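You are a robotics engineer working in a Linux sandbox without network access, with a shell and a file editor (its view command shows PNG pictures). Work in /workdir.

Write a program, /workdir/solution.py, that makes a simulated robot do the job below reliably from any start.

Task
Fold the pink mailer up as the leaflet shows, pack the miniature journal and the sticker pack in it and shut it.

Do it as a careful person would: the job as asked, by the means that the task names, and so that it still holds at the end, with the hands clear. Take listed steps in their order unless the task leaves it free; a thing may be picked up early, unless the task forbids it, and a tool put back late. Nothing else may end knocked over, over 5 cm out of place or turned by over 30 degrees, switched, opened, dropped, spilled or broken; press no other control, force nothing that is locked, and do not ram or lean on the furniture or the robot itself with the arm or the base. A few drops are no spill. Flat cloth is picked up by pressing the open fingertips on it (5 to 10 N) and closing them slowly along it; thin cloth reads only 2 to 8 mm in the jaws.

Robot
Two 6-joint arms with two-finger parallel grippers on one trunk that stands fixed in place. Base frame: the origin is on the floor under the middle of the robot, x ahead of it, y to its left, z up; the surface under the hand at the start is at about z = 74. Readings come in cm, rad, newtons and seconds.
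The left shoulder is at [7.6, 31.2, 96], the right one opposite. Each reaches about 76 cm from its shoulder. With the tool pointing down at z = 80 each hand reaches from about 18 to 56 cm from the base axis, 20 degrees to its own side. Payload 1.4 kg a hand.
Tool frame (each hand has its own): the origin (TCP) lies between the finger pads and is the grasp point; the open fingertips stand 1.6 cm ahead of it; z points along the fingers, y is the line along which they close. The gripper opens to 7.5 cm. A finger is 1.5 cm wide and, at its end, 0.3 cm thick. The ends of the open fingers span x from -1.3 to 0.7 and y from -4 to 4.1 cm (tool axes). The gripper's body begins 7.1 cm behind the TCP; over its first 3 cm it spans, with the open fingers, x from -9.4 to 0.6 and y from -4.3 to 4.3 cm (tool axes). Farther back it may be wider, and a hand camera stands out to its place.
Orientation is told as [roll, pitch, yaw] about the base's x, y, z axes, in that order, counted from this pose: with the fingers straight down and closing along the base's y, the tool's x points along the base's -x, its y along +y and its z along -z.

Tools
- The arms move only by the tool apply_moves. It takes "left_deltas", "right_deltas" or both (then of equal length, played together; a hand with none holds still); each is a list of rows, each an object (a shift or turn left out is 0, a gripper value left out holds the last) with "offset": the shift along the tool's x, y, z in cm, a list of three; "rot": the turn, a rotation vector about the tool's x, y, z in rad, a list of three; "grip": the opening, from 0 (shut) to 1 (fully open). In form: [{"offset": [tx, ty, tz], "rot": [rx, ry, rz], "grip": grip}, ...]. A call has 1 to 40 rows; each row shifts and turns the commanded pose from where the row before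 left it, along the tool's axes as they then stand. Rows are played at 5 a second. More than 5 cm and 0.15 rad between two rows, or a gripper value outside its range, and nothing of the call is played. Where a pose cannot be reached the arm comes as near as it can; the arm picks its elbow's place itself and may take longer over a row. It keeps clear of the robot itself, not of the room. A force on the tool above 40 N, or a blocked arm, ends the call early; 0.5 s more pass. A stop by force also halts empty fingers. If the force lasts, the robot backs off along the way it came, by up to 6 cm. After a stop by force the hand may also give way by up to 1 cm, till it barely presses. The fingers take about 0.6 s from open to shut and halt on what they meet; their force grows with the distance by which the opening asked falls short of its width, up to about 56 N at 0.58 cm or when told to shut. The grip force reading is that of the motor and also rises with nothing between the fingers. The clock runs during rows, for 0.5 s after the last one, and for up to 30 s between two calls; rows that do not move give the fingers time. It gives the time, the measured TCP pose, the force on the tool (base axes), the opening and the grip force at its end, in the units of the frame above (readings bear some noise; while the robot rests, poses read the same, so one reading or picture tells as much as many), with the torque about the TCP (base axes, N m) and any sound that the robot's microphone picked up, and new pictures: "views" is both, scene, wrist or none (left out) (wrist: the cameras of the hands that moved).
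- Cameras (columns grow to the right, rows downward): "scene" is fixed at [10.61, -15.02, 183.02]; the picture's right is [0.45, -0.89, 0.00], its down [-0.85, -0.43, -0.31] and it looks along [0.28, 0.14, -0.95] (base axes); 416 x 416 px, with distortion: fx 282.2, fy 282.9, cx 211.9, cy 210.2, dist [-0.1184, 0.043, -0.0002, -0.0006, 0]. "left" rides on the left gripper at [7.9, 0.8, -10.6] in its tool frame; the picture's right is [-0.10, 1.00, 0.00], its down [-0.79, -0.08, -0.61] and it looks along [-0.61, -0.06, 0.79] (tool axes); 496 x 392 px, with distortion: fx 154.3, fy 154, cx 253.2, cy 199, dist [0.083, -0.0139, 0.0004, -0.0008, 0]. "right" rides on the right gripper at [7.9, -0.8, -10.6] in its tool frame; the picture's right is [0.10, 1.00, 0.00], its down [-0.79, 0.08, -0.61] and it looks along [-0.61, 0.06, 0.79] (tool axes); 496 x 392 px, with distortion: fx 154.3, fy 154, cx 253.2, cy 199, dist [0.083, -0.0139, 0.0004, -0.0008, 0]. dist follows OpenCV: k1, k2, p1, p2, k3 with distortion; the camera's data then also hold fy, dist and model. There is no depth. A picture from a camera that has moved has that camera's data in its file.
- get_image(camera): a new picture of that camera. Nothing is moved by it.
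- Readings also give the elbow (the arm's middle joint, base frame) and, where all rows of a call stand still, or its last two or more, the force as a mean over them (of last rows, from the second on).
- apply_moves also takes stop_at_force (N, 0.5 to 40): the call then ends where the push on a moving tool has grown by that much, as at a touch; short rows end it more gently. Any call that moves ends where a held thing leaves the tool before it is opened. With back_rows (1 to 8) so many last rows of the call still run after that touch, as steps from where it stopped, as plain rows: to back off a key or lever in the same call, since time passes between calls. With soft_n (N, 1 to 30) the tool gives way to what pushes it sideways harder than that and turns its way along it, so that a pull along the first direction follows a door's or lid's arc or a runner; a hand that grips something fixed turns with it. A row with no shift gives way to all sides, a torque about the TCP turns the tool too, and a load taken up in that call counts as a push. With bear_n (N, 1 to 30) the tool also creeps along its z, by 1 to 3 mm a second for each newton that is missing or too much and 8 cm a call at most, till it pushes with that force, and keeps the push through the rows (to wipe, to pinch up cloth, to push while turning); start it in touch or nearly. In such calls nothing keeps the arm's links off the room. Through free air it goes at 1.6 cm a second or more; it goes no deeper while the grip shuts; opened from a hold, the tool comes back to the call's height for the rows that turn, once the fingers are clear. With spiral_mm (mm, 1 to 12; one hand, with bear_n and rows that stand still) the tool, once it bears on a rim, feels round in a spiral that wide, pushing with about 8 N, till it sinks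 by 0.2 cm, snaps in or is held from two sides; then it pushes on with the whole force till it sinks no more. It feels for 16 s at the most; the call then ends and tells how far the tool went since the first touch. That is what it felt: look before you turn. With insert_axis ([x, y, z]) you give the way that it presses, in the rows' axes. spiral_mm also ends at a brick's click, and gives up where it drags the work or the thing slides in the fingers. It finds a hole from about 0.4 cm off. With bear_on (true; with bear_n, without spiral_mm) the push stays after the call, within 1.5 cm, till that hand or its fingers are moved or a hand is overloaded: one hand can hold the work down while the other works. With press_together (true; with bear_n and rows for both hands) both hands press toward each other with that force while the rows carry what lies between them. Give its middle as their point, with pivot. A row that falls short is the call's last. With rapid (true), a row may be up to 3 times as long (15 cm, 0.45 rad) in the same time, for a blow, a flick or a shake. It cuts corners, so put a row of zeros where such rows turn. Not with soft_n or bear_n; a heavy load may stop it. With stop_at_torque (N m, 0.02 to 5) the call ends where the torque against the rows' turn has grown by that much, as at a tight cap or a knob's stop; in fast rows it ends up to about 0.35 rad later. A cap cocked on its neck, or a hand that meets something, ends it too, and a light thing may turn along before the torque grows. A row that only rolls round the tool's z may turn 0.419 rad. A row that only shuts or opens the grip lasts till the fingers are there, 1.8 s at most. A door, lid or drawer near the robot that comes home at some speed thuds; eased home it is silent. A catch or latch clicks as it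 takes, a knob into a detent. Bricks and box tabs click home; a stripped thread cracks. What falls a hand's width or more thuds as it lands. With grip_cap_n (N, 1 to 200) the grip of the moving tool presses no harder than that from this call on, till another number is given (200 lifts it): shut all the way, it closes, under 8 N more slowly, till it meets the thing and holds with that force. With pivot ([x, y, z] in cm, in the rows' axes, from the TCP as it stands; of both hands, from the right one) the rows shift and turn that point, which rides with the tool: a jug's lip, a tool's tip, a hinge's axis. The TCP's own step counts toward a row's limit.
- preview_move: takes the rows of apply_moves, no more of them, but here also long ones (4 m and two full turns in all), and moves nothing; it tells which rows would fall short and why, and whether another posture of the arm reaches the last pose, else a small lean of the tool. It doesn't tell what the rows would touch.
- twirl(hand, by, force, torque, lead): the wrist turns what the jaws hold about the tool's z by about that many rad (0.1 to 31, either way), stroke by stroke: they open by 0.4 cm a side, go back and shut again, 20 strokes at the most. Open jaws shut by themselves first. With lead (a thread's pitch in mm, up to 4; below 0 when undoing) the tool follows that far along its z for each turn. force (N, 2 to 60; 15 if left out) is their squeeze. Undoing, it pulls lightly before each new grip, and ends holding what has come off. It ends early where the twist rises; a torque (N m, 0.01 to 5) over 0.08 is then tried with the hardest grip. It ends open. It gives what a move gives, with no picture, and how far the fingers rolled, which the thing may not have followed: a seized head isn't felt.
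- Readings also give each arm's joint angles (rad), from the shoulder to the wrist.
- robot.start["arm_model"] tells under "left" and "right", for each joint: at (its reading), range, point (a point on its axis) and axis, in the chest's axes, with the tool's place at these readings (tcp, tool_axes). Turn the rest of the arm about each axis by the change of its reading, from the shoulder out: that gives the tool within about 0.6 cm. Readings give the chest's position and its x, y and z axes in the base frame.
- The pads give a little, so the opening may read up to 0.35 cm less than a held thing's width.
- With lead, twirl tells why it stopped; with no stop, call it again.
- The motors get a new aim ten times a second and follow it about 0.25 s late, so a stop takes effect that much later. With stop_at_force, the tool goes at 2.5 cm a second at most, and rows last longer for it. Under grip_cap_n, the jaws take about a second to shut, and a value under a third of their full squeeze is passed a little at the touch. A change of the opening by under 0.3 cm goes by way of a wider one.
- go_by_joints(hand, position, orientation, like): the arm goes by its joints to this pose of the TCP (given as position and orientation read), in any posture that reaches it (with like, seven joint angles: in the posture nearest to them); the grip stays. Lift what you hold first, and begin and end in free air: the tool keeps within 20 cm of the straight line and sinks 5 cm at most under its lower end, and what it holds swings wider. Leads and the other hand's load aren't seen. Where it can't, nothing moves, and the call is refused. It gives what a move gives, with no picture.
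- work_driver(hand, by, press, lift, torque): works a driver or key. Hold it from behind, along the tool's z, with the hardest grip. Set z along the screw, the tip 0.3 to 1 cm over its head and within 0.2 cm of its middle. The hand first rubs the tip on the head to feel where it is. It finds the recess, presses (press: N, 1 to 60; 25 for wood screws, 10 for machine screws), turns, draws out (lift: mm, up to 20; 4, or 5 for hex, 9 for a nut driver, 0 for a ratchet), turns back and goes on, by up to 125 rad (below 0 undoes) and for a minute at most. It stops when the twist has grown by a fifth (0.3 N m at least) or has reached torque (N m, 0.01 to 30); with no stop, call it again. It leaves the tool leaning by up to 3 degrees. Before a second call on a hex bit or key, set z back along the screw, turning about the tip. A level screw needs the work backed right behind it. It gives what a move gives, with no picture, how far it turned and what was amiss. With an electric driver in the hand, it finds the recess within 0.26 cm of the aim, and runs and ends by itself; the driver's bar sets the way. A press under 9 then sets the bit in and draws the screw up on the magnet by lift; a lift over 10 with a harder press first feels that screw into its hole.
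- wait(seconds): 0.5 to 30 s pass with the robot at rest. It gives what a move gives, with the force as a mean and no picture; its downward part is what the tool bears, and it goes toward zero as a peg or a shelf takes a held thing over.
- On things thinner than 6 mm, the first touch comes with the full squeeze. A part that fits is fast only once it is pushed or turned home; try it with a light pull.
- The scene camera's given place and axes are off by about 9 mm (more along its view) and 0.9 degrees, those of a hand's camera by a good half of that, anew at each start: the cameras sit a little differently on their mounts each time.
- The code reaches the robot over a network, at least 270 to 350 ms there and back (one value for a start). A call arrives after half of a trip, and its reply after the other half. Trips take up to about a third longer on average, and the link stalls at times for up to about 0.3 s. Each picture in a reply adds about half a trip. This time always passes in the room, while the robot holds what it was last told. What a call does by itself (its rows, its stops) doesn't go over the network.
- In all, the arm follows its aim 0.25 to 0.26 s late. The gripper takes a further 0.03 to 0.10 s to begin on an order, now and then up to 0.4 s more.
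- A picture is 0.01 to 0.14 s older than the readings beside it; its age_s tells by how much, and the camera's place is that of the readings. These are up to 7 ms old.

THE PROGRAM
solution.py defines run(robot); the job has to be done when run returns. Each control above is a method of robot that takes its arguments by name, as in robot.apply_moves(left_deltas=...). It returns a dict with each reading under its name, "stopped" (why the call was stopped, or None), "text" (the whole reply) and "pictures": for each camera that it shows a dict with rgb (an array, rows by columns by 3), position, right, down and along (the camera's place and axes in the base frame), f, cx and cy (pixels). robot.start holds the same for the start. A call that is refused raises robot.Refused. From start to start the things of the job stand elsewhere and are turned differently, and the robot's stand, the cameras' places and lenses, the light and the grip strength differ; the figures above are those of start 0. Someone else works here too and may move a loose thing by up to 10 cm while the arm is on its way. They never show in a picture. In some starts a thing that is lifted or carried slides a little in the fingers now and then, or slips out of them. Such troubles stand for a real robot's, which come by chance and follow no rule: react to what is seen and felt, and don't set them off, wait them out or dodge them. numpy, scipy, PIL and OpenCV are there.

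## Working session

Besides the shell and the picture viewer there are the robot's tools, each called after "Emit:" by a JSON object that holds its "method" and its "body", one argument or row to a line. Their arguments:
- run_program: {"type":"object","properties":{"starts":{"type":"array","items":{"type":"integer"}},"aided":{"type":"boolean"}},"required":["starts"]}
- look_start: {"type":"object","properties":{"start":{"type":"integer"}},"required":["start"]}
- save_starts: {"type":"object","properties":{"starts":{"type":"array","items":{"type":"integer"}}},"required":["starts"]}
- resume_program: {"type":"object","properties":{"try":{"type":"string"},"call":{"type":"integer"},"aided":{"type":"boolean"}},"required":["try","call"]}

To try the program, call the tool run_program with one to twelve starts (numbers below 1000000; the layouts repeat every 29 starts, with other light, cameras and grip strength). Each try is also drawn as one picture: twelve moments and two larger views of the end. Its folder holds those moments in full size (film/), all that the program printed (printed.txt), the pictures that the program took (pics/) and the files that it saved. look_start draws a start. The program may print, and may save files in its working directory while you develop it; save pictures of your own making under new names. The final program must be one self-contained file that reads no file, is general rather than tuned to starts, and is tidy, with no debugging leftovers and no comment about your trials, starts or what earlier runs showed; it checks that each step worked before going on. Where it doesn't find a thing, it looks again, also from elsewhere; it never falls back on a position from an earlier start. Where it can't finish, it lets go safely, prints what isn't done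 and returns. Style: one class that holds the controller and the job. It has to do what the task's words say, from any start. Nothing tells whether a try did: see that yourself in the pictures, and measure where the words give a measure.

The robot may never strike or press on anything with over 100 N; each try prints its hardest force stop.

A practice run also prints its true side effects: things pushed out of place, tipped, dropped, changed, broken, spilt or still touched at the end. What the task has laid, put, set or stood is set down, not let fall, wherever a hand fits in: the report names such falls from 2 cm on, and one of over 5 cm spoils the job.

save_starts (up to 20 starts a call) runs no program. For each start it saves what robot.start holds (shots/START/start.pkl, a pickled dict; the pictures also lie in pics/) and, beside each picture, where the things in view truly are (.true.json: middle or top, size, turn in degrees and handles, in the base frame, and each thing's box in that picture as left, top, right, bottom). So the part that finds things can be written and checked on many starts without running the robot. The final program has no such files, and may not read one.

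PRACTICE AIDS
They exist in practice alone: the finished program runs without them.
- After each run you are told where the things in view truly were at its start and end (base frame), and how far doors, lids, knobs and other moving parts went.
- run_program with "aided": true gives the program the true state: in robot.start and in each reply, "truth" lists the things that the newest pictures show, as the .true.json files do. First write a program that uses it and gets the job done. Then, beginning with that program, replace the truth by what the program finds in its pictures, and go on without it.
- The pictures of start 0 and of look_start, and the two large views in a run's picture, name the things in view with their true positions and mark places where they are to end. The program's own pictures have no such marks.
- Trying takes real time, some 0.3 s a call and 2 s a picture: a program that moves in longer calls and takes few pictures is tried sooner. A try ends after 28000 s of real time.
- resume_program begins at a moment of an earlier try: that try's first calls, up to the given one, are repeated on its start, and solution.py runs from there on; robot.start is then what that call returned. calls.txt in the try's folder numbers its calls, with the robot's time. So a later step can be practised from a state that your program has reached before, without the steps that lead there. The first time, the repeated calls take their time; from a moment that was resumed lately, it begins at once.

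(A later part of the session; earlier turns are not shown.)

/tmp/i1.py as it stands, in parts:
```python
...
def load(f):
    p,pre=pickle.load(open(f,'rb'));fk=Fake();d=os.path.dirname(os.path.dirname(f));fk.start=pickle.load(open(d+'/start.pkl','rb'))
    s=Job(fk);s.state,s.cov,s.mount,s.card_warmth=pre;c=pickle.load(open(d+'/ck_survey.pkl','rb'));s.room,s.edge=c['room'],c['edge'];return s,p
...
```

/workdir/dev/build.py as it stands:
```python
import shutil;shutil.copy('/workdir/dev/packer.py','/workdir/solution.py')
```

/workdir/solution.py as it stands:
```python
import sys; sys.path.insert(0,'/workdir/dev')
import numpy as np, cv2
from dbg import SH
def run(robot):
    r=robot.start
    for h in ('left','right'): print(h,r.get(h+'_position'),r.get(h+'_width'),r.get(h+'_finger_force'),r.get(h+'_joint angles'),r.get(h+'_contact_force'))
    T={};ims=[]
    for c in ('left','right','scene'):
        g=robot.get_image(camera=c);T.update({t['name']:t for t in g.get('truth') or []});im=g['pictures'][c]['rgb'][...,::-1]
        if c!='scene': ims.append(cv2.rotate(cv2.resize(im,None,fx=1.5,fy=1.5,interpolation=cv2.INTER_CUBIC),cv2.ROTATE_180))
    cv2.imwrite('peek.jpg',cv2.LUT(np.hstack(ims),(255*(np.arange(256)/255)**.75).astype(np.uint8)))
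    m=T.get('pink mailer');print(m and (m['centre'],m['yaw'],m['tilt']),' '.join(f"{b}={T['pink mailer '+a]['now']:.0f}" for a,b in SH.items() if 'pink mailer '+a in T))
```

View /workdir/runs/111_start140/peek.jpg

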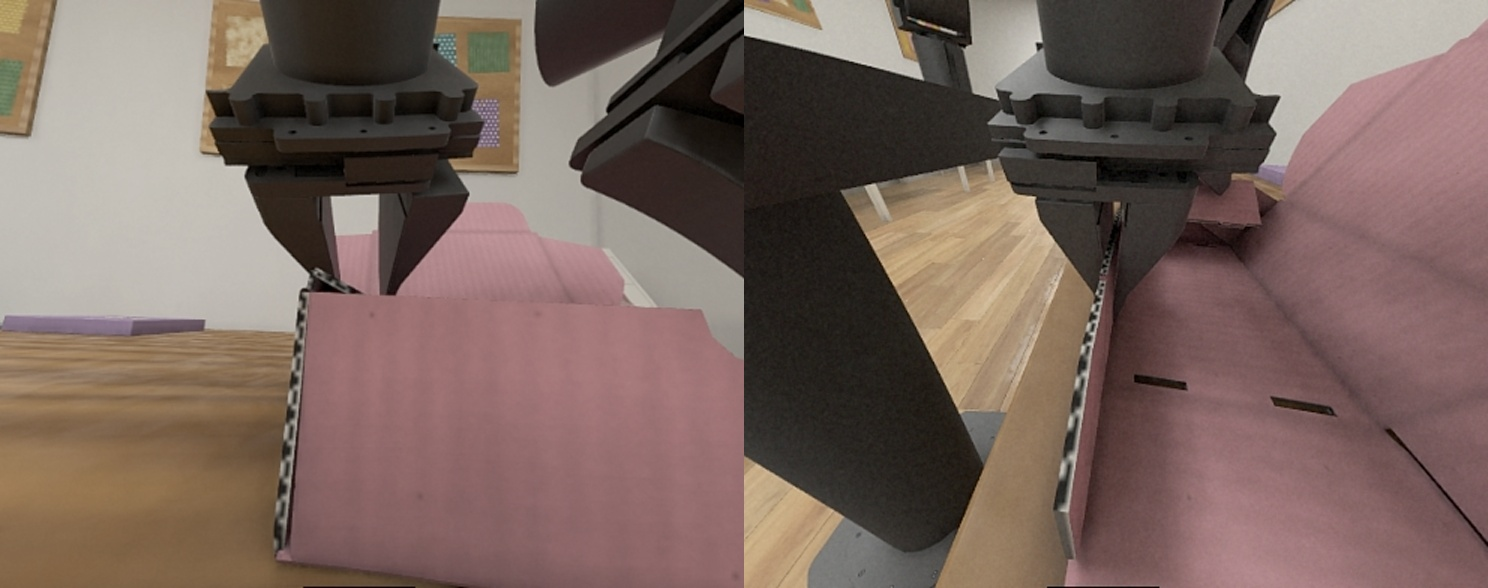

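Emit:
{"method": "resume_program", "body": {
  "try": "110_start140",
  "call": 220,
  "aided": true
}}

```text
start 140: the program ran to its end; ended at 544 s after 3 calls; force stops 0; side effects: mailer front is still touched; picture: runs/112_start140/film.png
truly, at the start (base frame, cm): pink mailer middle [46.6, 14.2, 74.1], turned -157.0 degrees; miniature journal middle [43.5, 35.7, 74.9], turned -124.0 degrees; pink mailer inside top [46.8, 13.8, 74.3], turned -157.0 degrees; sticker pack middle [41.0, -27.1, 74.8], turned 163.0 degrees; pink mailer right inner wall middle [28.9, 6.6, 74.1], turned to -0.0 degrees (shut 90.0, open 0.0); pink mailer right back ear middle [38.9, 1.4, 74.1], turned to 0.0 degrees (shut 90.0, open 0.0); pink mailer right wall top middle [31.9, 7.9, 74.1], turned to -0.0 degrees (shut 90.0, open 0.0); pink mailer right lid wing middle [43.6, -6.3, 74.1], turned to 0.0 degrees (shut 90.0, open 0.0); pink mailer right outer wall middle [34.9, 9.2, 74.1], turned to -0.0 degrees (shut 90.0, open 0.0); pink mailer right front ear middle [32.1, 17.5, 74.1], turned to -0.0 degrees (shut 90.0, open 0.0); pink mailer back wall middle [50.1, 6.1, 74.1], turned to -0.0 degrees (shut 90.0, open 0.0); pink mailer lid middle [53.5, -1.9, 74.1], turned to -0.0 degrees (shut 90.0, open 0.0); pink mailer tuck flap middle [56.8, -9.6, 74.1], turned to -0.0 degrees (shut 90.0, open 0.0); pink mailer front wall middle [43.2, 22.3, 74.1], turned to 0.0 degrees (shut 90.0, open 0.0); pink mailer left lid wing middle [63.6, 2.2, 74.1], turned to 0.0 degrees (shut 90.0, open 0.0); pink mailer left back ear middle [61.2, 10.9, 74.1], turned to 0.0 degrees (shut 90.0, open 0.0)
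truly, at the end (base frame, cm): pink mailer middle [36.6, -1.6, 74.1], turned -89.0 degrees; miniature journal middle [42.7, 44.2, 74.9], turned -88.0 degrees; pink mailer inside top [37.0, -1.6, 74.3], turned -89.0 degrees; sticker pack middle [43.0, -41.4, 74.8], turned 89.0 degrees; pink mailer front wall middle [30.8, -1.7, 77.1], turned to 92.3 degrees (shut 90.0, open 0.0); pink mailer right front ear middle [31.0, -13.8, 77.0], turned to -0.4 degrees (shut 90.0, open 0.0); pink mailer right outer wall middle [36.9, -14.4, 74.2], turned to 0.0 degrees (shut 90.0, open 0.0); pink mailer left lid wing middle [43.4, 9.4, 85.9], turned to 13.2 degrees (shut 90.0, open 0.0); pink mailer right wall top middle [36.9, -17.7, 74.2], turned to 0.9 degrees (shut 90.0, open 0.0); pink mailer left inner wall middle [36.2, 17.4, 75.6], turned to 8.7 degrees (shut 90.0, open 0.0); pink mailer back wall middle [42.9, -1.4, 77.1], turned to 81.9 degrees (shut 90.0, open 0.0); pink mailer right back ear middle [43.2, -13.6, 76.9], turned to -0.9 degrees (shut 90.0, open 0.0); pink mailer left back ear middle [42.0, 10.6, 77.0], turned to 13.3 degrees (shut 90.0, open 0.0); pink mailer left wall top middle [36.2, 14.5, 74.3], turned to 16.4 degrees (shut 90.0, open 0.0); pink mailer right inner wall middle [37.0, -20.9, 74.2], turned to -0.0 degrees (shut 90.0, open 0.0); pink mailer left front ear middle [33.2, 8.1, 76.9], turned to 83.4 degrees (shut 90.0, open 0.0)
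truly, parts that move: pink mailer right inner wall turns from 90 (shut) to 0 (open) degrees: -0 at the start, -0 to -0 on the way, -0 at the end; pink mailer right back ear turns from 90 (shut) to 0 (open) degrees: 0 at the start, -10.1 to 0.8 on the way, -0.9 at the end; pink mailer right wall top turns from 90 (shut) to 0 (open) degrees: -0 at the start, -0 to 1.1 on the way, 0.9 at the end; pink mailer right lid wing turns from 90 (shut) to 0 (open) degrees: 0 at the start, 0 to 0.5 on the way, 0.5 at the end; pink mailer right outer wall turns from 90 (shut) to 0 (open) degrees: -0 at the start, -0.1 to 3.8 on the way, 0 at the end; pink mailer right front ear turns from 90 (shut) to 0 (open) degrees: -0 at the start, -13.4 to 0.9 on the way, -0.4 at the end; pink mailer back wall turns from 90 (shut) to 0 (open) degrees: -0 at the start, -0.4 to 111.9 on the way, 81.9 at the end; pink mailer lid turns from 90 (shut) to 0 (open) degrees: -0 at the start, -0.1 to 14.6 on the way, 0.3 at the end
left [38.75, 19.26, 87.34] 0.0 42.3 [0.316, 0.375, 0.0, 1.787, 0.913, 1.353, -0.972] [-0.4, 1.5, -2.8]
right [30.32, -6.96, 76.61] 0.22 53.7 [0.7, 0.464, 0.0, 2.187, 0.25, 1.269, -0.785] [1.5, 1.4, 6.7]
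([36.6, -1.6, 74.1], -89.0, 0) F=92 B=82 Lfe=83 Lbe=13 Lt=16 Li=9 Lw=13 Rfe=-0 Rbe=-1 Ro=0 Rt=1 Ri=-0
```

Emit:
{"method": "resume_program", "body": {
  "try": "110_start140",
  "call": 214,
  "aided": true
}}

```text
start 140: the program ran to its end; ended at 521 s after 3 calls; force stops 0; side effects: mailer front is still touched; picture: runs/113_start140/film.png
truly, at the start (base frame, cm): pink mailer middle [46.6, 14.2, 74.1], turned -157.0 degrees; miniature journal middle [43.5, 35.7, 74.9], turned -124.0 degrees; pink mailer inside top [46.8, 13.8, 74.3], turned -157.0 degrees; sticker pack middle [41.0, -27.1, 74.8], turned 163.0 degrees; pink mailer right inner wall middle [28.9, 6.6, 74.1], turned to -0.0 degrees (shut 90.0, open 0.0); pink mailer right back ear middle [38.9, 1.4, 74.1], turned to 0.0 degrees (shut 90.0, open 0.0); pink mailer right wall top middle [31.9, 7.9, 74.1], turned to -0.0 degrees (shut 90.0, open 0.0); pink mailer right lid wing middle [43.6, -6.3, 74.1], turned to 0.0 degrees (shut 90.0, open 0.0); pink mailer right outer wall middle [34.9, 9.2, 74.1], turned to -0.0 degrees (shut 90.0, open 0.0); pink mailer right front ear middle [32.1, 17.5, 74.1], turned to -0.0 degrees (shut 90.0, open 0.0); pink mailer back wall middle [50.1, 6.1, 74.1], turned to -0.0 degrees (shut 90.0, open 0.0); pink mailer lid middle [53.5, -1.9, 74.1], turned to -0.0 degrees (shut 90.0, open 0.0); pink mailer tuck flap middle [56.8, -9.6, 74.1], turned to -0.0 degrees (shut 90.0, open 0.0); pink mailer front wall middle [43.2, 22.3, 74.1], turned to 0.0 degrees (shut 90.0, open 0.0); pink mailer left lid wing middle [63.6, 2.2, 74.1], turned to 0.0 degrees (shut 90.0, open 0.0); pink mailer left back ear middle [61.2, 10.9, 74.1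], turned to 0.0 degrees (shut 90.0, open 0.0)
truly, at the end (base frame, cm): pink mailer middle [39.4, 0.5, 74.1], turned -88.0 degrees; pink mailer inside top [39.8, 0.5, 74.3], turned -88.0 degrees; sticker pack middle [43.0, -41.4, 74.8], turned 89.0 degrees; pink mailer left back ear middle [45.5, 12.8, 76.9], turned to -0.9 degrees (shut 90.0, open 0.0); pink mailer front wall middle [33.3, 0.3, 77.1], turned to 86.1 degrees (shut 90.0, open 0.0); pink mailer right front ear middle [33.7, -11.8, 77.0], turned to -0.4 degrees (shut 90.0, open 0.0); pink mailer left lid wing middle [46.6, 11.5, 85.8], turned to 13.3 degrees (shut 90.0, open 0.0); pink mailer left wall top middle [38.9, 16.5, 74.3], turned to 16.6 degrees (shut 90.0, open 0.0); pink mailer left outer wall middle [39.0, 13.3, 74.2], turned to 0.0 degrees (shut 90.0, open 0.0); pink mailer left inner wall middle [38.8, 19.5, 75.6], turned to 8.7 degrees (shut 90.0, open 0.0); pink mailer right outer wall middle [39.8, -12.3, 74.2], turned to 0.3 degrees (shut 90.0, open 0.0); pink mailer right wall top middle [40.0, -15.6, 74.2], turned to 1.0 degrees (shut 90.0, open 0.0); pink mailer left front ear middle [35.6, 10.1, 77.1], turned to 83.6 degrees (shut 90.0, open 0.0); pink mailer back wall middle [45.9, 0.7, 77.1], turned to 78.9 degrees (shut 90.0, open 0.0); pink mailer right back ear middle [46.3, -11.4, 76.9], turned to -0.9 degrees (shut 90.0, open 0.0); pink mailer right inner wall middle [40.1, -18.8, 74.3], turned to -0.0 degrees (shut 90.0, open 0.0)
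truly, parts that move: pink mailer right inner wall turns from 90 (shut) to 0 (open) degrees: -0 at the start, -0 to -0 on the way, -0 at the end; pink mailer right back ear turns from 90 (shut) to 0 (open) degrees: 0 at the start, -10.1 to 0.8 on the way, -0.9 at the end; pink mailer right wall top turns from 90 (shut) to 0 (open) degrees: -0 at the start, -0 to 1.1 on the way, 1 at the end; pink mailer right lid wing turns from 90 (shut) to 0 (open) degrees: 0 at the start, 0 to 0.5 on the way, 0.5 at the end; pink mailer right outer wall turns from 90 (shut) to 0 (open) degrees: -0 at the start, -0.1 to 3.8 on the way, 0.3 at the end; pink mailer right front ear turns from 90 (shut) to 0 (open) degrees: -0 at the start, -13.4 to 0.9 on the way, -0.4 at the end; pink mailer back wall turns from 90 (shut) to 0 (open) degrees: -0 at the start, -0.4 to 111.9 on the way, 78.9 at the end; pink mailer lid turns from 90 (shut) to 0 (open) degrees: -0 at the start, -0.1 to 14.6 on the way, 1.4 at the end
left [47.32, 15.96, 78.07] 0.0 41.3 [-0.014, 0.85, 0.0, 1.861, -0.056, 0.593, 0.339] [-6.5, 0.6, 3.1]
right [32.67, -4.65, 78.12] 0.22 54.2 [0.707, 0.443, 0.0, 2.162, 0.169, 1.269, -0.791] [1.1, 3.4, 9.6]
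([39.4, 0.5, 74.1], -88.0, 0) F=86 B=79 Lfe=84 Lbe=-1 Lo=0 Lt=17 Li=9 Lw=13 Rfe=-0 Rbe=-1 Ro=0 Rt=1 Ri=-0
```

Emit:
{"method": "resume_program", "body": {
  "try": "110_start140",
  "call": 215,
  "aided": true
}}

```text
start 140: the program ran to its end; ended at 524 s after 3 calls; force stops 0; side effects: mailer front is still touched; mailer left back ear is still touched; picture: runs/114_start140/film.png
truly, at the start (base frame, cm): pink mailer middle [46.6, 14.2, 74.1], turned -157.0 degrees; miniature journal middle [43.5, 35.7, 74.9], turned -124.0 degrees; pink mailer inside top [46.8, 13.8, 74.3], turned -157.0 degrees; sticker pack middle [41.0, -27.1, 74.8], turned 163.0 degrees; pink mailer right inner wall middle [28.9, 6.6, 74.1], turned to -0.0 degrees (shut 90.0, open 0.0); pink mailer right back ear middle [38.9, 1.4, 74.1], turned to 0.0 degrees (shut 90.0, open 0.0); pink mailer right wall top middle [31.9, 7.9, 74.1], turned to -0.0 degrees (shut 90.0, open 0.0); pink mailer right lid wing middle [43.6, -6.3, 74.1], turned to 0.0 degrees (shut 90.0, open 0.0); pink mailer right outer wall middle [34.9, 9.2, 74.1], turned to -0.0 degrees (shut 90.0, open 0.0); pink mailer right front ear middle [32.1, 17.5, 74.1], turned to -0.0 degrees (shut 90.0, open 0.0); pink mailer back wall middle [50.1, 6.1, 74.1], turned to -0.0 degrees (shut 90.0, open 0.0); pink mailer lid middle [53.5, -1.9, 74.1], turned to -0.0 degrees (shut 90.0, open 0.0); pink mailer tuck flap middle [56.8, -9.6, 74.1], turned to -0.0 degrees (shut 90.0, open 0.0); pink mailer front wall middle [43.2, 22.3, 74.1], turned to 0.0 degrees (shut 90.0, open 0.0); pink mailer left lid wing middle [63.6, 2.2, 74.1], turned to 0.0 degrees (shut 90.0, open 0.0); pink mailer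 left back ear middle [61.2, 10.9, 74.1], turned to 0.0 degrees (shut 90.0, open 0.0)
truly, at the end (base frame, cm): pink mailer middle [36.8, -1.2, 74.2], turned -88.0 degrees; miniature journal middle [42.7, 44.2, 74.9], turned -88.0 degrees; pink mailer inside top [37.2, -1.2, 74.3], turned -88.0 degrees; sticker pack middle [43.0, -41.4, 74.8], turned 89.0 degrees; pink mailer left back ear middle [41.7, 10.8, 77.1], turned to 25.5 degrees (shut 90.0, open 0.0); pink mailer front wall middle [31.0, -1.4, 77.1], turned to 91.3 degrees (shut 90.0, open 0.0); pink mailer right front ear middle [31.3, -13.5, 77.0], turned to -0.4 degrees (shut 90.0, open 0.0); pink mailer left wall top middle [36.3, 14.8, 74.3], turned to 16.5 degrees (shut 90.0, open 0.0); pink mailer left outer wall middle [36.4, 11.6, 74.2], turned to 0.0 degrees (shut 90.0, open 0.0); pink mailer left inner wall middle [36.3, 17.8, 75.6], turned to 8.7 degrees (shut 90.0, open 0.0); pink mailer left lid wing middle [43.8, 9.8, 85.8], turned to 13.2 degrees (shut 90.0, open 0.0); pink mailer right outer wall middle [37.2, -14.0, 74.2], turned to 0.0 degrees (shut 90.0, open 0.0); pink mailer left front ear middle [33.3, 8.5, 76.9], turned to 83.5 degrees (shut 90.0, open 0.0); pink mailer right wall top middle [37.3, -17.3, 74.2], turned to 0.9 degrees (shut 90.0, open 0.0); pink mailer back wall middle [43.2, -1.0, 77.1], turned to 80.4 degrees (shut 90.0, open 0.0); pink mailer right back ear middle [43.6, -13.1, 76.9], turned to -0.9 degrees (shut 90.0, open 0.0)
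truly, parts that move: pink mailer right inner wall turns from 90 (shut) to 0 (open) degrees: -0 at the start, -0 to -0 on the way, -0 at the end; pink mailer right back ear turns from 90 (shut) to 0 (open) degrees: 0 at the start, -0.9 to 0 on the way, -0.9 at the end; pink mailer right wall top turns from 90 (shut) to 0 (open) degrees: -0 at the start, -0 to 1 on the way, 0.9 at the end; pink mailer right lid wing turns from 90 (shut) to 0 (open) degrees: 0 at the start, 0 to 0 on the way, 0 at the end; pink mailer right outer wall turns from 90 (shut) to 0 (open) degrees: -0 at the start, -0 to 0.3 on the way, 0 at the end; pink mailer right front ear turns from 90 (shut) to 0 (open) degrees: -0 at the start, -0.4 to -0 on the way, -0.4 at the end; pink mailer back wall turns from 90 (shut) to 0 (open) degrees: -0 at the start, -0 to 80.4 on the way, 80.4 at the end; pink mailer lid turns from 90 (shut) to 0 (open) degrees: -0 at the start, -0 to -0 on the way, -0 at the end
left [41.17, 13.63, 78.21] 0.0 41.3 [0.037, 0.747, 0.0, 2.175, -0.332, 0.599, 0.571] [4.7, 3.3, -5.8]
right [30.52, -6.7, 76.63] 0.22 54.2 [0.705, 0.464, 0.0, 2.185, 0.237, 1.274, -0.791] [0.0, 1.4, 5.7]
([36.8, -1.2, 74.2], -88.0, 0) F=91 B=80 Lfe=84 Lbe=26 Lo=0 Lt=16 Li=9 Lw=13 Rfe=-0 Rbe=-1 Ro=0 Rt=1 Ri=-0
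```

```bash
cd /workdir; sed -n 1498,1563p dev/packer.py; sed -n 1700,1810p dev/packer.py
```

```text
    def box_pose(self, state=None):
        box = (self.state if state is None else state)[BOX]
        return box[:3].copy(), turn([box[3], box[4], 0]) @ turn([0, 0, box[5]])

    def panel_poses(self, state=None):
        """The shift and the rotation that take each panel from the flat blank to its place in the base frame."""
        state = self.state if state is None else state
        poses = [self.box_pose(state)]
        for (parent, point, axis, _), angle in zip(list(PANELS.values())[1:], state[FOLDS]):
            (t, R), fold = poses[NAMES.index(parent)], turn(axis * angle)
            poses.append((t + R @ (point - fold @ point), R @ fold))
        return np.array([pose[0] for pose in poses]), np.array([pose[1] for pose in poses])

    def fold(self, name):
        """The degrees by which a panel is folded against the one that it hangs on."""
        return np.degrees(self.state[FOLDS][NAMES.index(name) - 1])

    def spread(self, name):
        """By how many degrees a fold is in doubt."""
        return np.degrees(np.sqrt(abs(self.cov[FOLDS, FOLDS].diagonal()[NAMES.index(name) - 1])))

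    def expect(self, name, degrees, spread):
        """Sets what a fold is taken to be, and how surely, until it is seen again."""
        self.doubt(FOLDS.start + NAMES.index(name) - 1, np.radians(spread), np.radians(degrees))

    def doubt(self, index, spread, value=None):
        """Forgets what was known of one term of the state."""
        self.cov[index, :] = self.cov[:, index] = 0
        self.cov[index, index] = spread ** 2
        if value is not None:
            self.state[index] = value

    def may_have_slid(self, distance):
        """Adds doubt to the mailer's placing."""
        for index, spread in ((0, distance), (1, distance), (5, distance / 12)):
            self.cov[BOX.start + index, BOX.start + index] += spread ** 2

    def first_hit(self, poses, eye, rays):
        """The panel that each ray meets first (-1 for none), and at what multiple of the ray."""
        nearest, panel = np.full(len(rays), np.inf), np.full(len(rays), -1)
        for index, (t, R) in enumerate(zip(*poses)):
            start, along = (eye - t) @ R - [0, 0, 0.1], rays @ R
            reach = -start[2] / np.where(np.abs(along[:, 2]) < 1e-9, 1e-9, along[:, 2])
            cell = np.clip((start[:2] + reach[:, None] * along[:, :2] + [25, 15]) * 20 + 0.5, 0, [999, 919]).astype(int)
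            hit = (self.panel_map[cell[:, 1], cell[:, 0]] == index) & (reach > 0) & (reach < nearest)
            nearest[hit], panel[hit] = reach[hit], index
        return panel, nearest

    def on_blank(self, points, placing):
        """Which spots of the table the flat blank covers when it lies at a placing (x, y, yaw)."""
        local = (points - placing[:2]) @ turn([0, 0, placing[2]])[:2, :2]
        cell = np.clip((local + [25, 15]) * 20 + 0.5, 0, [999, 919]).astype(int)
        return self.panel_map[cell[..., 1], cell[..., 0]] >= 0

    # ---------------------------------------------------------------- the cameras

    def snap(self, hand):
        """A picture from a hand's camera, with the arm's posture."""
        picture = dict(self.robot.get_image(camera=hand)["pictures"][hand])
        place, axes = self.given_camera(picture)
        R = axes @ self.told_mount[hand][1].T
        q = self.solve(hand, (place - R @ self.told_mount[hand][0], R), self.joints(hand))
        picture.update(hand=hand, q=self.joints(hand) if q is None else q, heading=self.heading[hand].copy(),
                       width=self.width(hand))
        return picture

        self.cov = cov
        return False

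    def track(self, picture, reaches=(12, 7, 4, 3), need=0.4, guess=None):
        """Refines arms, mailer and folds by one picture; tells what share of the outline was where it should be."""
        for index, spread in zip(range(SLACK.start, SLACK.stop), [0.07] * 3 + [0.003] * 3):
            self.doubt(index, spread, 0)
        state, identity = self.state.copy() if guess is None else guess, np.eye(len(self.state))
        for reach in reaches:
            index, found, normals, sought = self.match_edges(picture, state, reach)
            if len(index) < 12:
                return 0.0
            for scale in (reach, reach / 2, reach / 4):
                pixels, H = self.edge_jacobian(picture, state, index, normals)
                miss = ((found - pixels) * normals).sum(1)
                weighted = H.T / (1 + (miss / scale) ** 2) / max(1.2, reach / 3) ** 2
                cov = np.linalg.solve(identity + self.cov @ weighted @ H, self.cov)
                state = self.state + cov @ weighted @ (miss + H @ (state - self.state))
        share = np.sum(np.abs(miss) < 1.5) / len(sought)
        if share > need:
            self.state, self.cov = state, (cov + cov.T) / 2
            self.state[SLACK] = 0
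        return share

    def search(self, picture):
        """A coarse guess of the state: each doubtful term in turn is set where the card best covers what is pink."""
        pink, camera = self.pinkness(cv2.GaussianBlur(picture["rgb"], (0, 0), 1), picture["hand"]), self.camera(picture)
        lit = picture["rgb"][..., 0] > 0.3 * np.average(picture["rgb"][..., 0], weights=pink + 1e-6)
        gripper = np.r_[GRIPPER_OUTLINE, GRIPPER_OUTLINE[::-1] * [1, -1, 1]]
        gripper = project(picture, self.mount[picture["hand"]], gripper)[0]
        evidence = cv2.fillPoly((2 * pink - 1) * np.where(lit, 1, 0.15), [gripper.astype(np.int32)], 0)
        guess, spreads = self.state.copy(), np.sqrt(np.abs(self.cov.diagonal()))

        def score(index, value):
            guess[index], mask = value, np.zeros(pink.shape, np.uint8)
            for panel, (t, R) in enumerate(zip(*self.panel_poses(guess))):
                outline = project(picture, camera, self.edge_points[self.edge_owners == panel] @ R.T + t)[0]
                cv2.fillPoly(mask, [np.round(outline).astype(np.int32)], 1)
            return evidence[mask > 0].sum() - 15 * ((value - self.state[index]) / spreads[index]) ** 2

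        for scale in (2.5, 1.5, 0.6):
            for index in [*range(FOLDS.start, FOLDS.stop), *PLACING]:
                if spreads[index] > (0.06 if index > PLACING[1] else 0.7):
                    values = guess[index] + scale * spreads[index] * np.linspace(-1, 1, 13)
                    guess[index] = max(values, key=lambda value: score(index, value))
        return guess

    def match_edges(self, picture, state, reach):
        """Finds, within reach pixels of where the model puts it, the outline of the card."""
        camera = self.camera(picture, state)
        poses, points, tangents, outward = self.edge_geometry(state, camera[0])
        pixels, normals, seen = self.edge_normals(picture, camera, points, tangents, outward)
        seen &= ~self.behind_gripper(picture, camera, points)
        rays = points - camera[0]
        pixel = np.linalg.norm(rays, axis=1, keepdims=True) / picture["f"]
        for gap in (1.0, 3.5):
            seen &= self.first_hit(poses, camera[0], rays + gap * pixel * outward)[0] < 0
        seen &= self.first_hit(poses, camera[0], rays - (CARD / 2 + 2 * pixel) * outward)[0] >= 0
        index = np.flatnonzero(seen)
        if len(index) == 0:
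            return index, pixels[index], normals[index], index
        offsets = np.arange(-reach - 3, reach + 3.01, 0.5)
        colours = sample(picture["rgb"], pixels[index, None] + offsets[:, None] * normals[index, None])
        pink = self.pinkness(colours, picture["hand"])
        drop = (pink[:, :-12] + pink[:, 2:-10] + pink[:, 4:-8] - pink[:, 8:-4] - pink[:, 10:-2] - pink[:, 12:]) / 3
        best, each = np.argmax(drop - 0.25 * np.abs(offsets[6:-6]) / reach, 1), np.arange(len(index))
        window = colours[each[:, None], best[:, None] + np.arange(13)]
        inside, outside = window[:, :2].mean(1), window[:, -2:].mean(1)
        hidden = (chroma(outside)[1] < self.card_warmth[picture["hand"]] + 0.12) & (outside[:, 0] < 0.55 * inside[:, 0])
        contrast = inside - outside * ((inside * outside).sum(1) / ((outside ** 2).sum(1) + 1))[:, None]
        share = ((window - outside[:, None]) * contrast[:, None]).sum(2)
        share /= ((inside - outside) * contrast).sum(1)[:, None] + 1e-3
        offset = offsets[best] + 0.5 * np.clip(share, -0.2, 1.2).sum(1) - 0.25
        found = pixels[index] + normals[index] * offset[:, None]
        good = (drop[each, best] > 0.45) & ~hidden
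        return index[good], found[good], normals[index][good], index

    def edge_geometry(self, state, eye):
        """The edge points as the outline of card of some thickness, with their tangents and outward directions."""
        poses = self.panel_poses(state)
        t, R = poses[0][self.edge_owners], poses[1][self.edge_owners]
        points = np.einsum("nij,nj->ni", R, self.edge_points) + t
        tangents = np.einsum("nij,nj->ni", R, self.edge_tangents)
        outward = unit(np.cross(tangents, points - eye))
        outward *= np.sign((outward * np.cross(tangents, R[:, :, 2])).sum(1))[:, None]
        points += outward * np.abs((outward * R[:, :, 2]).sum(1))[:, None] * CARD / 2
        return poses, points, tangents, outward

    def edge_jacobian(self, picture, state, index, normals):
        """Pixels of the edge points, and how they move along their normals with each term of the state."""
        hand, camera = picture["hand"], self.camera(picture, state)
        poses, points, _, _ = self.edge_geometry(state, camera[0])
        points = points[index]
        pixels = project(picture, camera, points)[0]
        pull = np.column_stack([((project(picture, camera, points + 0.01 * axis)[0] - pixels) * normals).sum(1) * 100
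                                for axis in np.eye(3)])
        H = np.zeros((len(index), len(state)))
        H[:, BOX] = np.hstack([pull, np.cross(points - poses[0][0], pull)])
        for k, (_, point, axis, _) in enumerate(PANELS.values()):
            if k:
                swing = np.cross(poses[1][k] @ axis, points - poses[0][k] - poses[1][k] @ point)
                H[:, FOLDS.start + k - 1] = (swing * pull).sum(1) * self.hangs_on[self.edge_owners[index], k]
        tip, _, jacobian, frames = self.true_forward(hand, picture["q"], state[ARM[hand]], picture["heading"])
        H[:, SLACK] = -np.hstack([pull, np.cross(points - tip, pull)])
        twists = [np.block([[R, np.cross(R.T, tip - point).T], [np.zeros((3, 3)), R]]) for point, R in frames]
        H[:, ARM[hand]] = H[:, SLACK] @ np.hstack([jacobian, jacobian * self.gravity(hand, picture["q"]),
                                                   jacobian * picture["heading"], *twists])
        return pixels, H

    # ---------------------------------------------------------------- seeing the items and the table
```

```bash
cd /workdir; python3 -c "
import cv2,numpy as np
cv2.imwrite('dev/v.jpg',np.vstack([cv2.imread(f'runs/{n}_start140/peek.jpg') for n in (113,114)]))"; W=170 dev/R 108_start16 "CK back" "stand_back" | head -40; ls -d runs/108_*
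```

```text
[213] CK back t 493.8
[214] hold_front:630 R(17.0 -6.4 12.0) w5.05/0.1 | F=83
[215] hold_front:631 R(5.0 -6.3 10.9) w5.05/0.1 | B=82
[216] hold_front:632 R(5.3 -6.7 2.4) w5.05/0.1
[217] hold_front:633 R(5.1 -6.0 2.5) w0.20/53.6 | F=86 B=80
[218] hold_front:634 R(5.1 -6.0 2.5) w0.20/53.8
[219] hold_front:640 R(5.2 -6.0 2.6) w0.20/53.7 | M(40.2 0.0 0.3 -91.0 1.0)
[220] hold_front:641 R(5.7 -6.7 2.1) e(0.6 -0.7 -0.5) f(0 0 -14) w0.20/54.2 | M(39.8 -0.3 0.2 -90.0 0.0)
[222] track glance:1111 l 0.91 (38.9 -0.2 0.2 -89.2) F=87~1 B=78~1 lid=2~2 Lo=2~1 Lt=15~2 Li=6~2 Lw=13~1
[223] fold_ear:657 L(-17.5 -0.1 7.0)
[224] fold_ear:659 L(-13.6 -8.4 2.5)
[225] fold_ear:662 L(-11.5 -2.6 2.6) | Lfe=68
[226] fold_ear:662 L(-6.5 -3.1 2.6) | Lfe=141
[227] dwell
[228] fold_ear:664 L(-17.5 0.4 5.0) e(0.0 0.5 0.0) | Lfe=83
[229] fold_ear:657 L(-17.5 -0.0 7.1)
[230] fold_ear:659 L(-13.6 8.7 2.7)
[231] fold_ear:662 L(-11.4 2.2 3.0) e(0.0 -0.5 -0.1) f(2 1 0) | B=84 Lbe=71
[232] fold_ear:662 L(-6.2 4.6 3.3) | B=68 Lbe=162
[233] dwell
[234] fold_ear:664 L(-17.4 -0.1 5.0) | Lbe=96
[236] track glance:1111 l 0.88 (38.6 -0.3 0.2 -89.7) F=88~1 B=67~1 lid=1~2 Lfe=85~15 Lbe=85~15 Lo=2~1 Lt=15~2 Li=6~2 Lw=14~3
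[237] stand_back:687 L(-6.1 13.3 10.4)
runs/108_start114
runs/108_start124
runs/108_start129
runs/108_start130
runs/108_start131
runs/108_start132
runs/108_start133
runs/108_start134
runs/108_start135
runs/108_start16
```

View /workdir/dev/v.jpg

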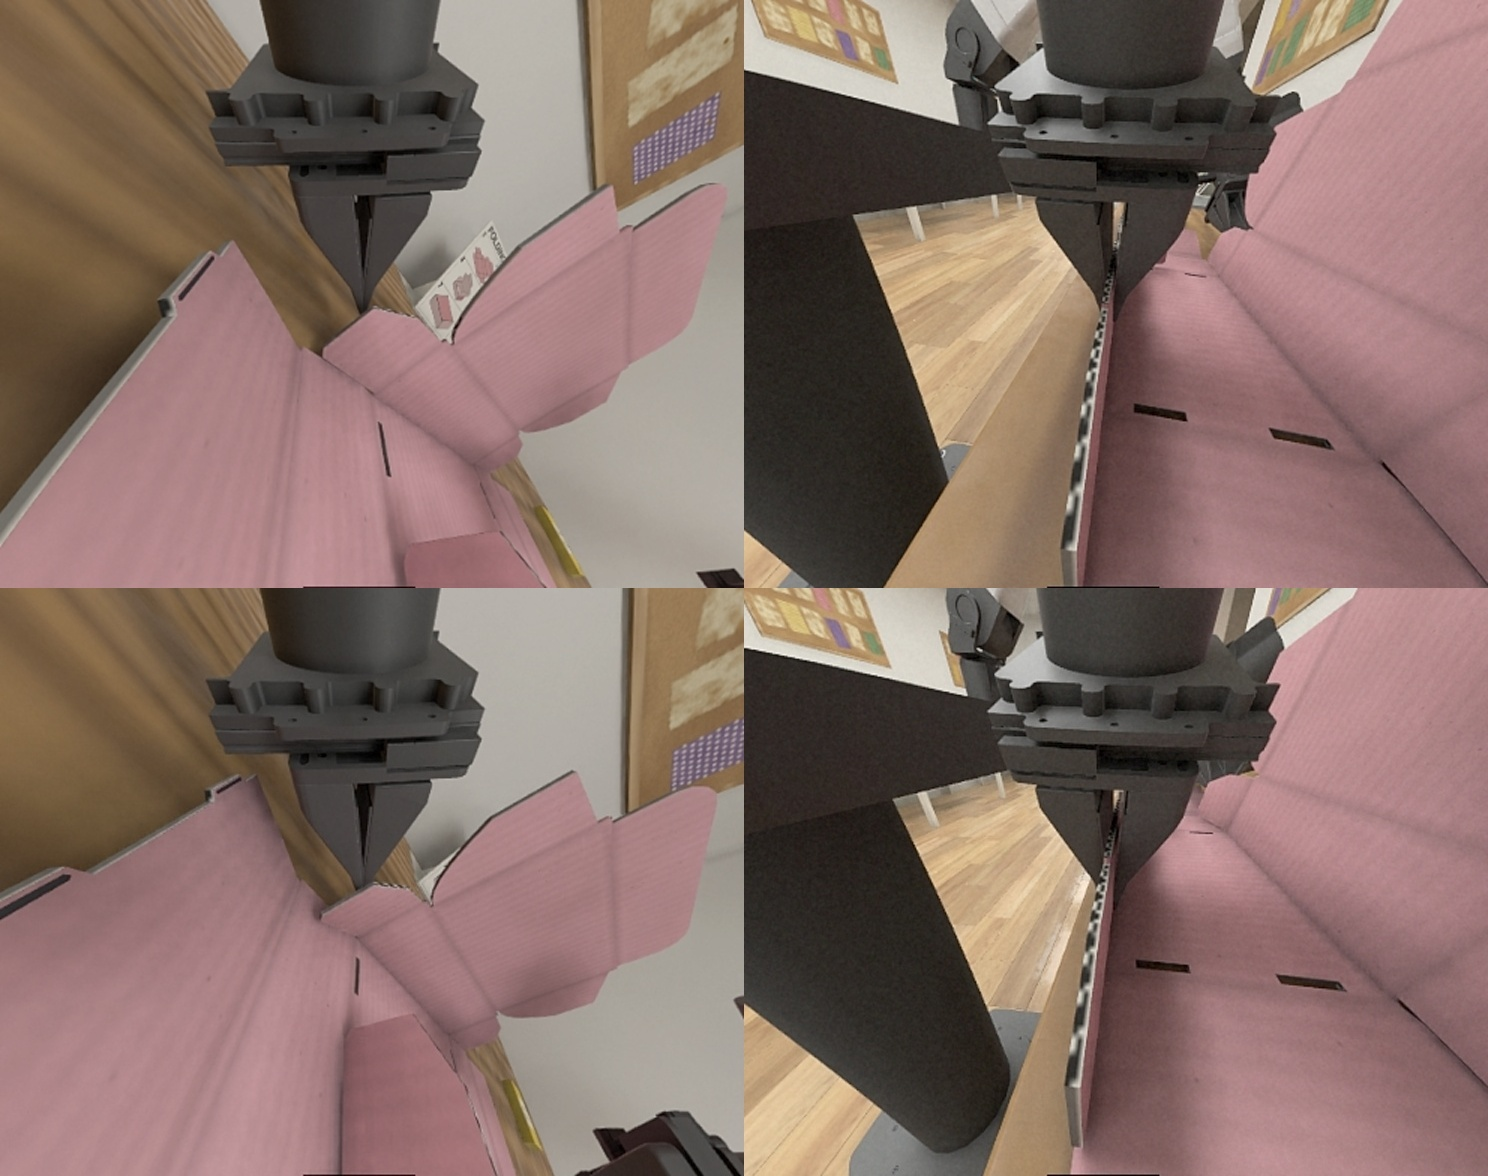

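```bash
cd /workdir; python3 dev/build.py; cmp solution.py dev/packer_110.py && echo clean
python3 - <<'E'
import pickle,glob,re,numpy as np
np.set_printoptions(precision=1,suppress=True,linewidth=200)
for d in sorted(glob.glob('runs/10[2-9]_start*')):
    try: C=pickle.load(open(d+'/calls.pkl','rb'));L=open(d+'/log.txt').read().split('\n')
    except Exception as e: continue
    idx=[int(re.match(r'\[(\d+)\]',l)[1]) for l in L if '. hold_front' in l]
    ro=[int(re.match(r'\[(\d+)\]',l)[1]) for l in L if '. seat_tabs' in l]
    if len(idx)<7 or not ro or not L[1].startswith(('[0]','[1]','[2]')): continue
    a,b=idx[6],ro[0]
    if b>len(C): continue
    P=np.array([c[2]['right_position'] for c in C[a-2:b] if 'right_position' in c[2]])
    print(d[5:],'press',P[1]-P[0],'later',P[-1]-P[1],'jump',np.linalg.norm(np.diff(P[1:],axis=0),axis=1).max().round(1),'at',np.linalg.norm(np.diff(P[1:],axis=0),axis=1).argmax(),'grip',C[a-1][2]['right_finger_force'])
E
```

```text
clean
104_start112 press [-0.4 -0.4 -0.3] later [-0.1 -0.5 -0. ] jump 0.2 at 21 grip 52.8
104_start113 press [-0.3 -0.4 -0.3] later [-0.1 -0.4 -0. ] jump 0.2 at 21 grip 54.6
104_start114 press [-0.5 -0.3 -0.5] later [-0.2 -0.8 -0.1] jump 0.3 at 21 grip 55.0
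104_start115 press [-0.4 -0.4 -0.2] later [-0.  -0.5 -0. ] jump 0.3 at 21 grip 49.9
104_start116 press [-0.3 -0.2 -0.3] later [ 0.  -0.1 -0. ] jump 0.1 at 21 grip 36.2
104_start117 press [-0.4 -0.5 -0.4] later [-0.1 -0.5 -0. ] jump 0.2 at 21 grip 56.9
104_start118 press [-0.3 -0.4 -0.2] later [ 0.  -0.3 -0. ] jump 0.1 at 21 grip 57.1
104_start119 press [-0.2 -0.3 -0.3] later [ 0.1 -0.3 -0. ] jump 0.2 at 21 grip 49.9
105_start114 press [-0.8 -0.5 -0.5] later [-0.3 -0.8 -0.1] jump 0.4 at 21 grip 53.1
105_start120 press [-0.  -0.2 -0.1] later [ 0.1 -0.3 -0. ] jump 0.2 at 21 grip 58.0
105_start121 press [-0.2 -0.3 -0.3] later [-0.1 -0.4 -0.1] jump 0.2 at 21 grip 52.5
105_start122 press [-0.4 -0.3 -0.3] later [-0.1 -0.5 -0.1] jump 0.3 at 21 grip 49.8
105_start123 press [-0.3 -0.3 -0.4] later [ 0.  -0.4 -0. ] jump 0.2 at 21 grip 56.2
105_start124 press [-0.  -0.2 -0.1] later [ 0.1 -0.3 -0.1] jump 0.2 at 21 grip 52.3
105_start125 press [-0.3 -0.4 -0.4] later [-0.1 -0.6 -0.1] jump 0.2 at 21 grip 52.9
105_start126 press [-0.3 -0.2 -0.3] later [ 0.2 -0.4 -0. ] jump 0.3 at 21 grip 59.9
105_start127 press [-0.3 -0.4 -0.3] later [-0.  -0.6 -0. ] jump 0.3 at 21 grip 51.5
105_start128 press [-0.4 -0.4 -0.3] later [ 0.  -0.2 -0. ] jump 0.1 at 21 grip 55.7
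106_start103 press [-0.8 -0.5 -0.6] later [-0.3 -0.6 -0. ] jump 0.3 at 21 grip 53.7
106_start105 press [-0.6 -0.4 -0.4] later [-0.3 -0.6 -0. ] jump 0.3 at 21 grip 54.8
106_start112 press [-0.5 -0.4 -0.3] later [-0.1 -0.4 -0. ] jump 0.2 at 21 grip 53.0
106_start114 press [-0.5 -0.1 -0.5] later [ 0.  -0.2 -0. ] jump 0.1 at 21 grip 54.7
106_start124 press [-0.2 -0.4 -0.2] later [ 0.1 -0.4 -0.1] jump 0.2 at 21 grip 52.0
106_start126 press [-0.4 -0.2 -0.4] later [ 0.1 -0.2 -0. ] jump 0.2 at 21 grip 59.7
106_start15 press [-0.8 -0.4 -0.5] later [-0.3 -0.6 -0. ] jump 0.3 at 21 grip 57.1
106_start16 press [-0.6 -0.6 -0.5] later [-0.4 -0.5 -0. ] jump 0.3 at 21 grip 53.7
106_start17 press [-0.4 -0.5 -0.3] later [-0.2 -0.5  0. ] jump 0.2 at 21 grip 53.1
106_start19 press [-0.4 -0.5 -0.2] later [-0.2 -0.4 -0.1] jump 0.2 at 21 grip 57.3
107_start112 press [-0.4 -0.5 -0.3] later [ 0.1  0.1 -0.2] jump 14.6 at 41 grip 53.0
107_start114 press [-0.7 -0.4 -0.6] later [-0.6 -0.1 -0. ] jump 16.0 at 42 grip 54.6
107_start124 press [-0.1 -0.4 -0.2] later [-0.5 -0.9 -0.1] jump 13.6 at 42 grip 52.0
107_start126 press [-0.4 -0.2 -0.5] later [-0.3 -0.7 -0.2] jump 15.3 at 42 grip 59.8
107_start16 press [-0.6 -0.4 -0.4] later [ 0.  -0.5 -0.2] jump 15.2 at 42 grip 54.1
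107_start19 press [-0.2 -0.4 -0.2] later [ 0.2  0.1 -0.1] jump 14.2 at 41 grip 56.6
108_start114 press [-0.7 -0.4 -0.6] later [-0.2 -0.6 -0.1] jump 0.3 at 21 grip 55.2
108_start124 press [-0.4 -0.5 -0.3] later [ 0.  -0.2 -0. ] jump 0.1 at 21 grip 52.3
108_start129 press [-0.4 -0.4 -0.3] later [-0.  -0.4 -0.1] jump 0.1 at 21 grip 55.2
108_start130 press [-0.6 -0.5 -0.5] later [-0.2 -0.4 -0. ] jump 0.2 at 21 grip 52.0
108_start131 press [-0.6 -0.3 -0.3] later [-0.4 -0.7 -0.1] jump 0.4 at 21 grip 57.1
108_start132 press [-0.5 -0.4 -0.4] later [-0.3 -0.5 -0. ] jump 0.2 at 21 grip 54.0
108_start133 press [-0.6 -0.5 -0.3] later [-0.1 -0.4 -0. ] jump 0.1 at 21 grip 52.7
108_start134 press [-0.6 -0.3 -0.4] later [-0.2 -0.5 -0. ] jump 0.3 at 21 grip 55.0
108_start135 press [-0.3 -0.5 -0.2] later [-0.1 -0.4 -0. ] jump 0.2 at 21 grip 56.4
108_start16 press [-0.7 -0.5 -0.5] later [-0.3 -0.5 -0. ] jump 0.2 at 21 grip 54.2
```

```bash
cd /workdir; cat > dev/peek2.py <<'E'
def run(robot):
    r=robot.start
    print(r['stopped'],{k:v for k,v in r.items() if 'reach' in k})
    for h in ('left','right'): print(h,r.get(h+'_position'),r.get(h+'_orientation'),r.get(h+'_width'),r.get(h+'_finger_force'),r.get(h+'_joint angles'))
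E
cp dev/peek2.py solution.py
```

```text
(no output)
```

Emit:
{"method": "resume_program", "body": {
  "try": "110_start140",
  "call": 246
}}

```text
start 140: the program ran to its end; ended at 607 s after 0 calls; force stops 0; side effects: none; picture: runs/115_start140/film.png
truly, at the start (base frame, cm): pink mailer middle [46.6, 14.2, 74.1], turned -157.0 degrees; miniature journal middle [43.5, 35.7, 74.9], turned -124.0 degrees; pink mailer inside top [46.8, 13.8, 74.3], turned -157.0 degrees; sticker pack middle [41.0, -27.1, 74.8], turned 163.0 degrees; pink mailer right inner wall middle [28.9, 6.6, 74.1], turned to -0.0 degrees (shut 90.0, open 0.0); pink mailer right back ear middle [38.9, 1.4, 74.1], turned to 0.0 degrees (shut 90.0, open 0.0); pink mailer right wall top middle [31.9, 7.9, 74.1], turned to -0.0 degrees (shut 90.0, open 0.0); pink mailer right lid wing middle [43.6, -6.3, 74.1], turned to 0.0 degrees (shut 90.0, open 0.0); pink mailer right outer wall middle [34.9, 9.2, 74.1], turned to -0.0 degrees (shut 90.0, open 0.0); pink mailer right front ear middle [32.1, 17.5, 74.1], turned to -0.0 degrees (shut 90.0, open 0.0); pink mailer back wall middle [50.1, 6.1, 74.1], turned to -0.0 degrees (shut 90.0, open 0.0); pink mailer lid middle [53.5, -1.9, 74.1], turned to -0.0 degrees (shut 90.0, open 0.0); pink mailer tuck flap middle [56.8, -9.6, 74.1], turned to -0.0 degrees (shut 90.0, open 0.0); pink mailer front wall middle [43.2, 22.3, 74.1], turned to 0.0 degrees (shut 90.0, open 0.0); pink mailer left lid wing middle [63.6, 2.2, 74.1], turned to 0.0 degrees (shut 90.0, open 0.0); pink mailer left back ear middle [61.2, 10.9, 74.1], turned to 0.0 degrees (shut 90.0, open 0.0)
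truly, at the end (base frame, cm): pink mailer middle [40.0, -3.5, 74.1], turned -91.0 degrees; miniature journal middle [42.7, 44.2, 74.9], turned -88.0 degrees; pink mailer inside top [40.4, -3.6, 74.3], turned -91.0 degrees; sticker pack middle [43.0, -41.4, 74.8], turned 89.0 degrees; pink mailer front wall middle [33.7, -3.4, 77.1], turned to 83.6 degrees (shut 90.0, open 0.0); pink mailer right front ear middle [33.4, -15.5, 76.9], turned to -0.4 degrees (shut 90.0, open 0.0); pink mailer left wall top middle [40.3, 10.3, 78.9], turned to 17.5 degrees (shut 90.0, open 0.0); pink mailer left inner wall middle [40.3, 8.6, 81.4], turned to 63.7 degrees (shut 90.0, open 0.0); pink mailer left front ear middle [36.6, 6.3, 77.2], turned to 83.6 degrees (shut 90.0, open 0.0); pink mailer left outer wall middle [40.3, 8.3, 76.4], turned to 48.4 degrees (shut 90.0, open 0.0); pink mailer right outer wall middle [39.7, -16.3, 74.2], turned to 0.4 degrees (shut 90.0, open 0.0); pink mailer back wall middle [47.2, -3.7, 76.8], turned to 62.4 degrees (shut 90.0, open 0.0); pink mailer right wall top middle [39.6, -19.6, 74.2], turned to 0.8 degrees (shut 90.0, open 0.0); pink mailer left back ear middle [45.3, 6.9, 77.7], turned to 65.0 degrees (shut 90.0, open 0.0); pink mailer right back ear middle [46.9, -15.8, 76.6], turned to -0.8 degrees (shut 90.0, open 0.0); pink mailer lid middle [51.3, -3.8, 84.5], turned to -0.1 degrees (shut 90.0, open 0.0)
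truly, parts that move: pink mailer right inner wall turns from 90 (shut) to 0 (open) degrees: -0 at the start, -0 to -0 on the way, -0 at the end; pink mailer right back ear turns from 90 (shut) to 0 (open) degrees: 0 at the start, -0.8 to 0 on the way, -0.8 at the end; pink mailer right wall top turns from 90 (shut) to 0 (open) degrees: -0 at the start, -0 to 0.8 on the way, 0.8 at the end; pink mailer right lid wing turns from 90 (shut) to 0 (open) degrees: 0 at the start, 0 to 0 on the way, 0 at the end; pink mailer right outer wall turns from 90 (shut) to 0 (open) degrees: -0 at the start, -0 to 0.4 on the way, 0.4 at the end; pink mailer right front ear turns from 90 (shut) to 0 (open) degrees: -0 at the start, -0.4 to -0 on the way, -0.4 at the end; pink mailer back wall turns from 90 (shut) to 0 (open) degrees: -0 at the start, -0 to 62.4 on the way, 62.4 at the end; pink mailer lid turns from 90 (shut) to 0 (open) degrees: -0 at the start, -0.1 to 0.1 on the way, -0.1 at the end
None {'left hand out of reach, approached as far as the arm can': "row 6 (row 6: the arm would meet the robot's body; short by 2.2 cm and 0.052 rad)"}
left [32.26, 17.29, 83.42] [0.047, -0.869, -0.091] 4.42 0.1 [0.656, -0.096, 0.0, 2.787, -0.314, 2.037, 0.398]
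right [32.89, -7.48, 85.92] [-0.082, -0.478, 1.557] 2.2 0.1 [0.637, 0.192, 0.0, 2.131, 0.449, 1.25, -0.841]
```

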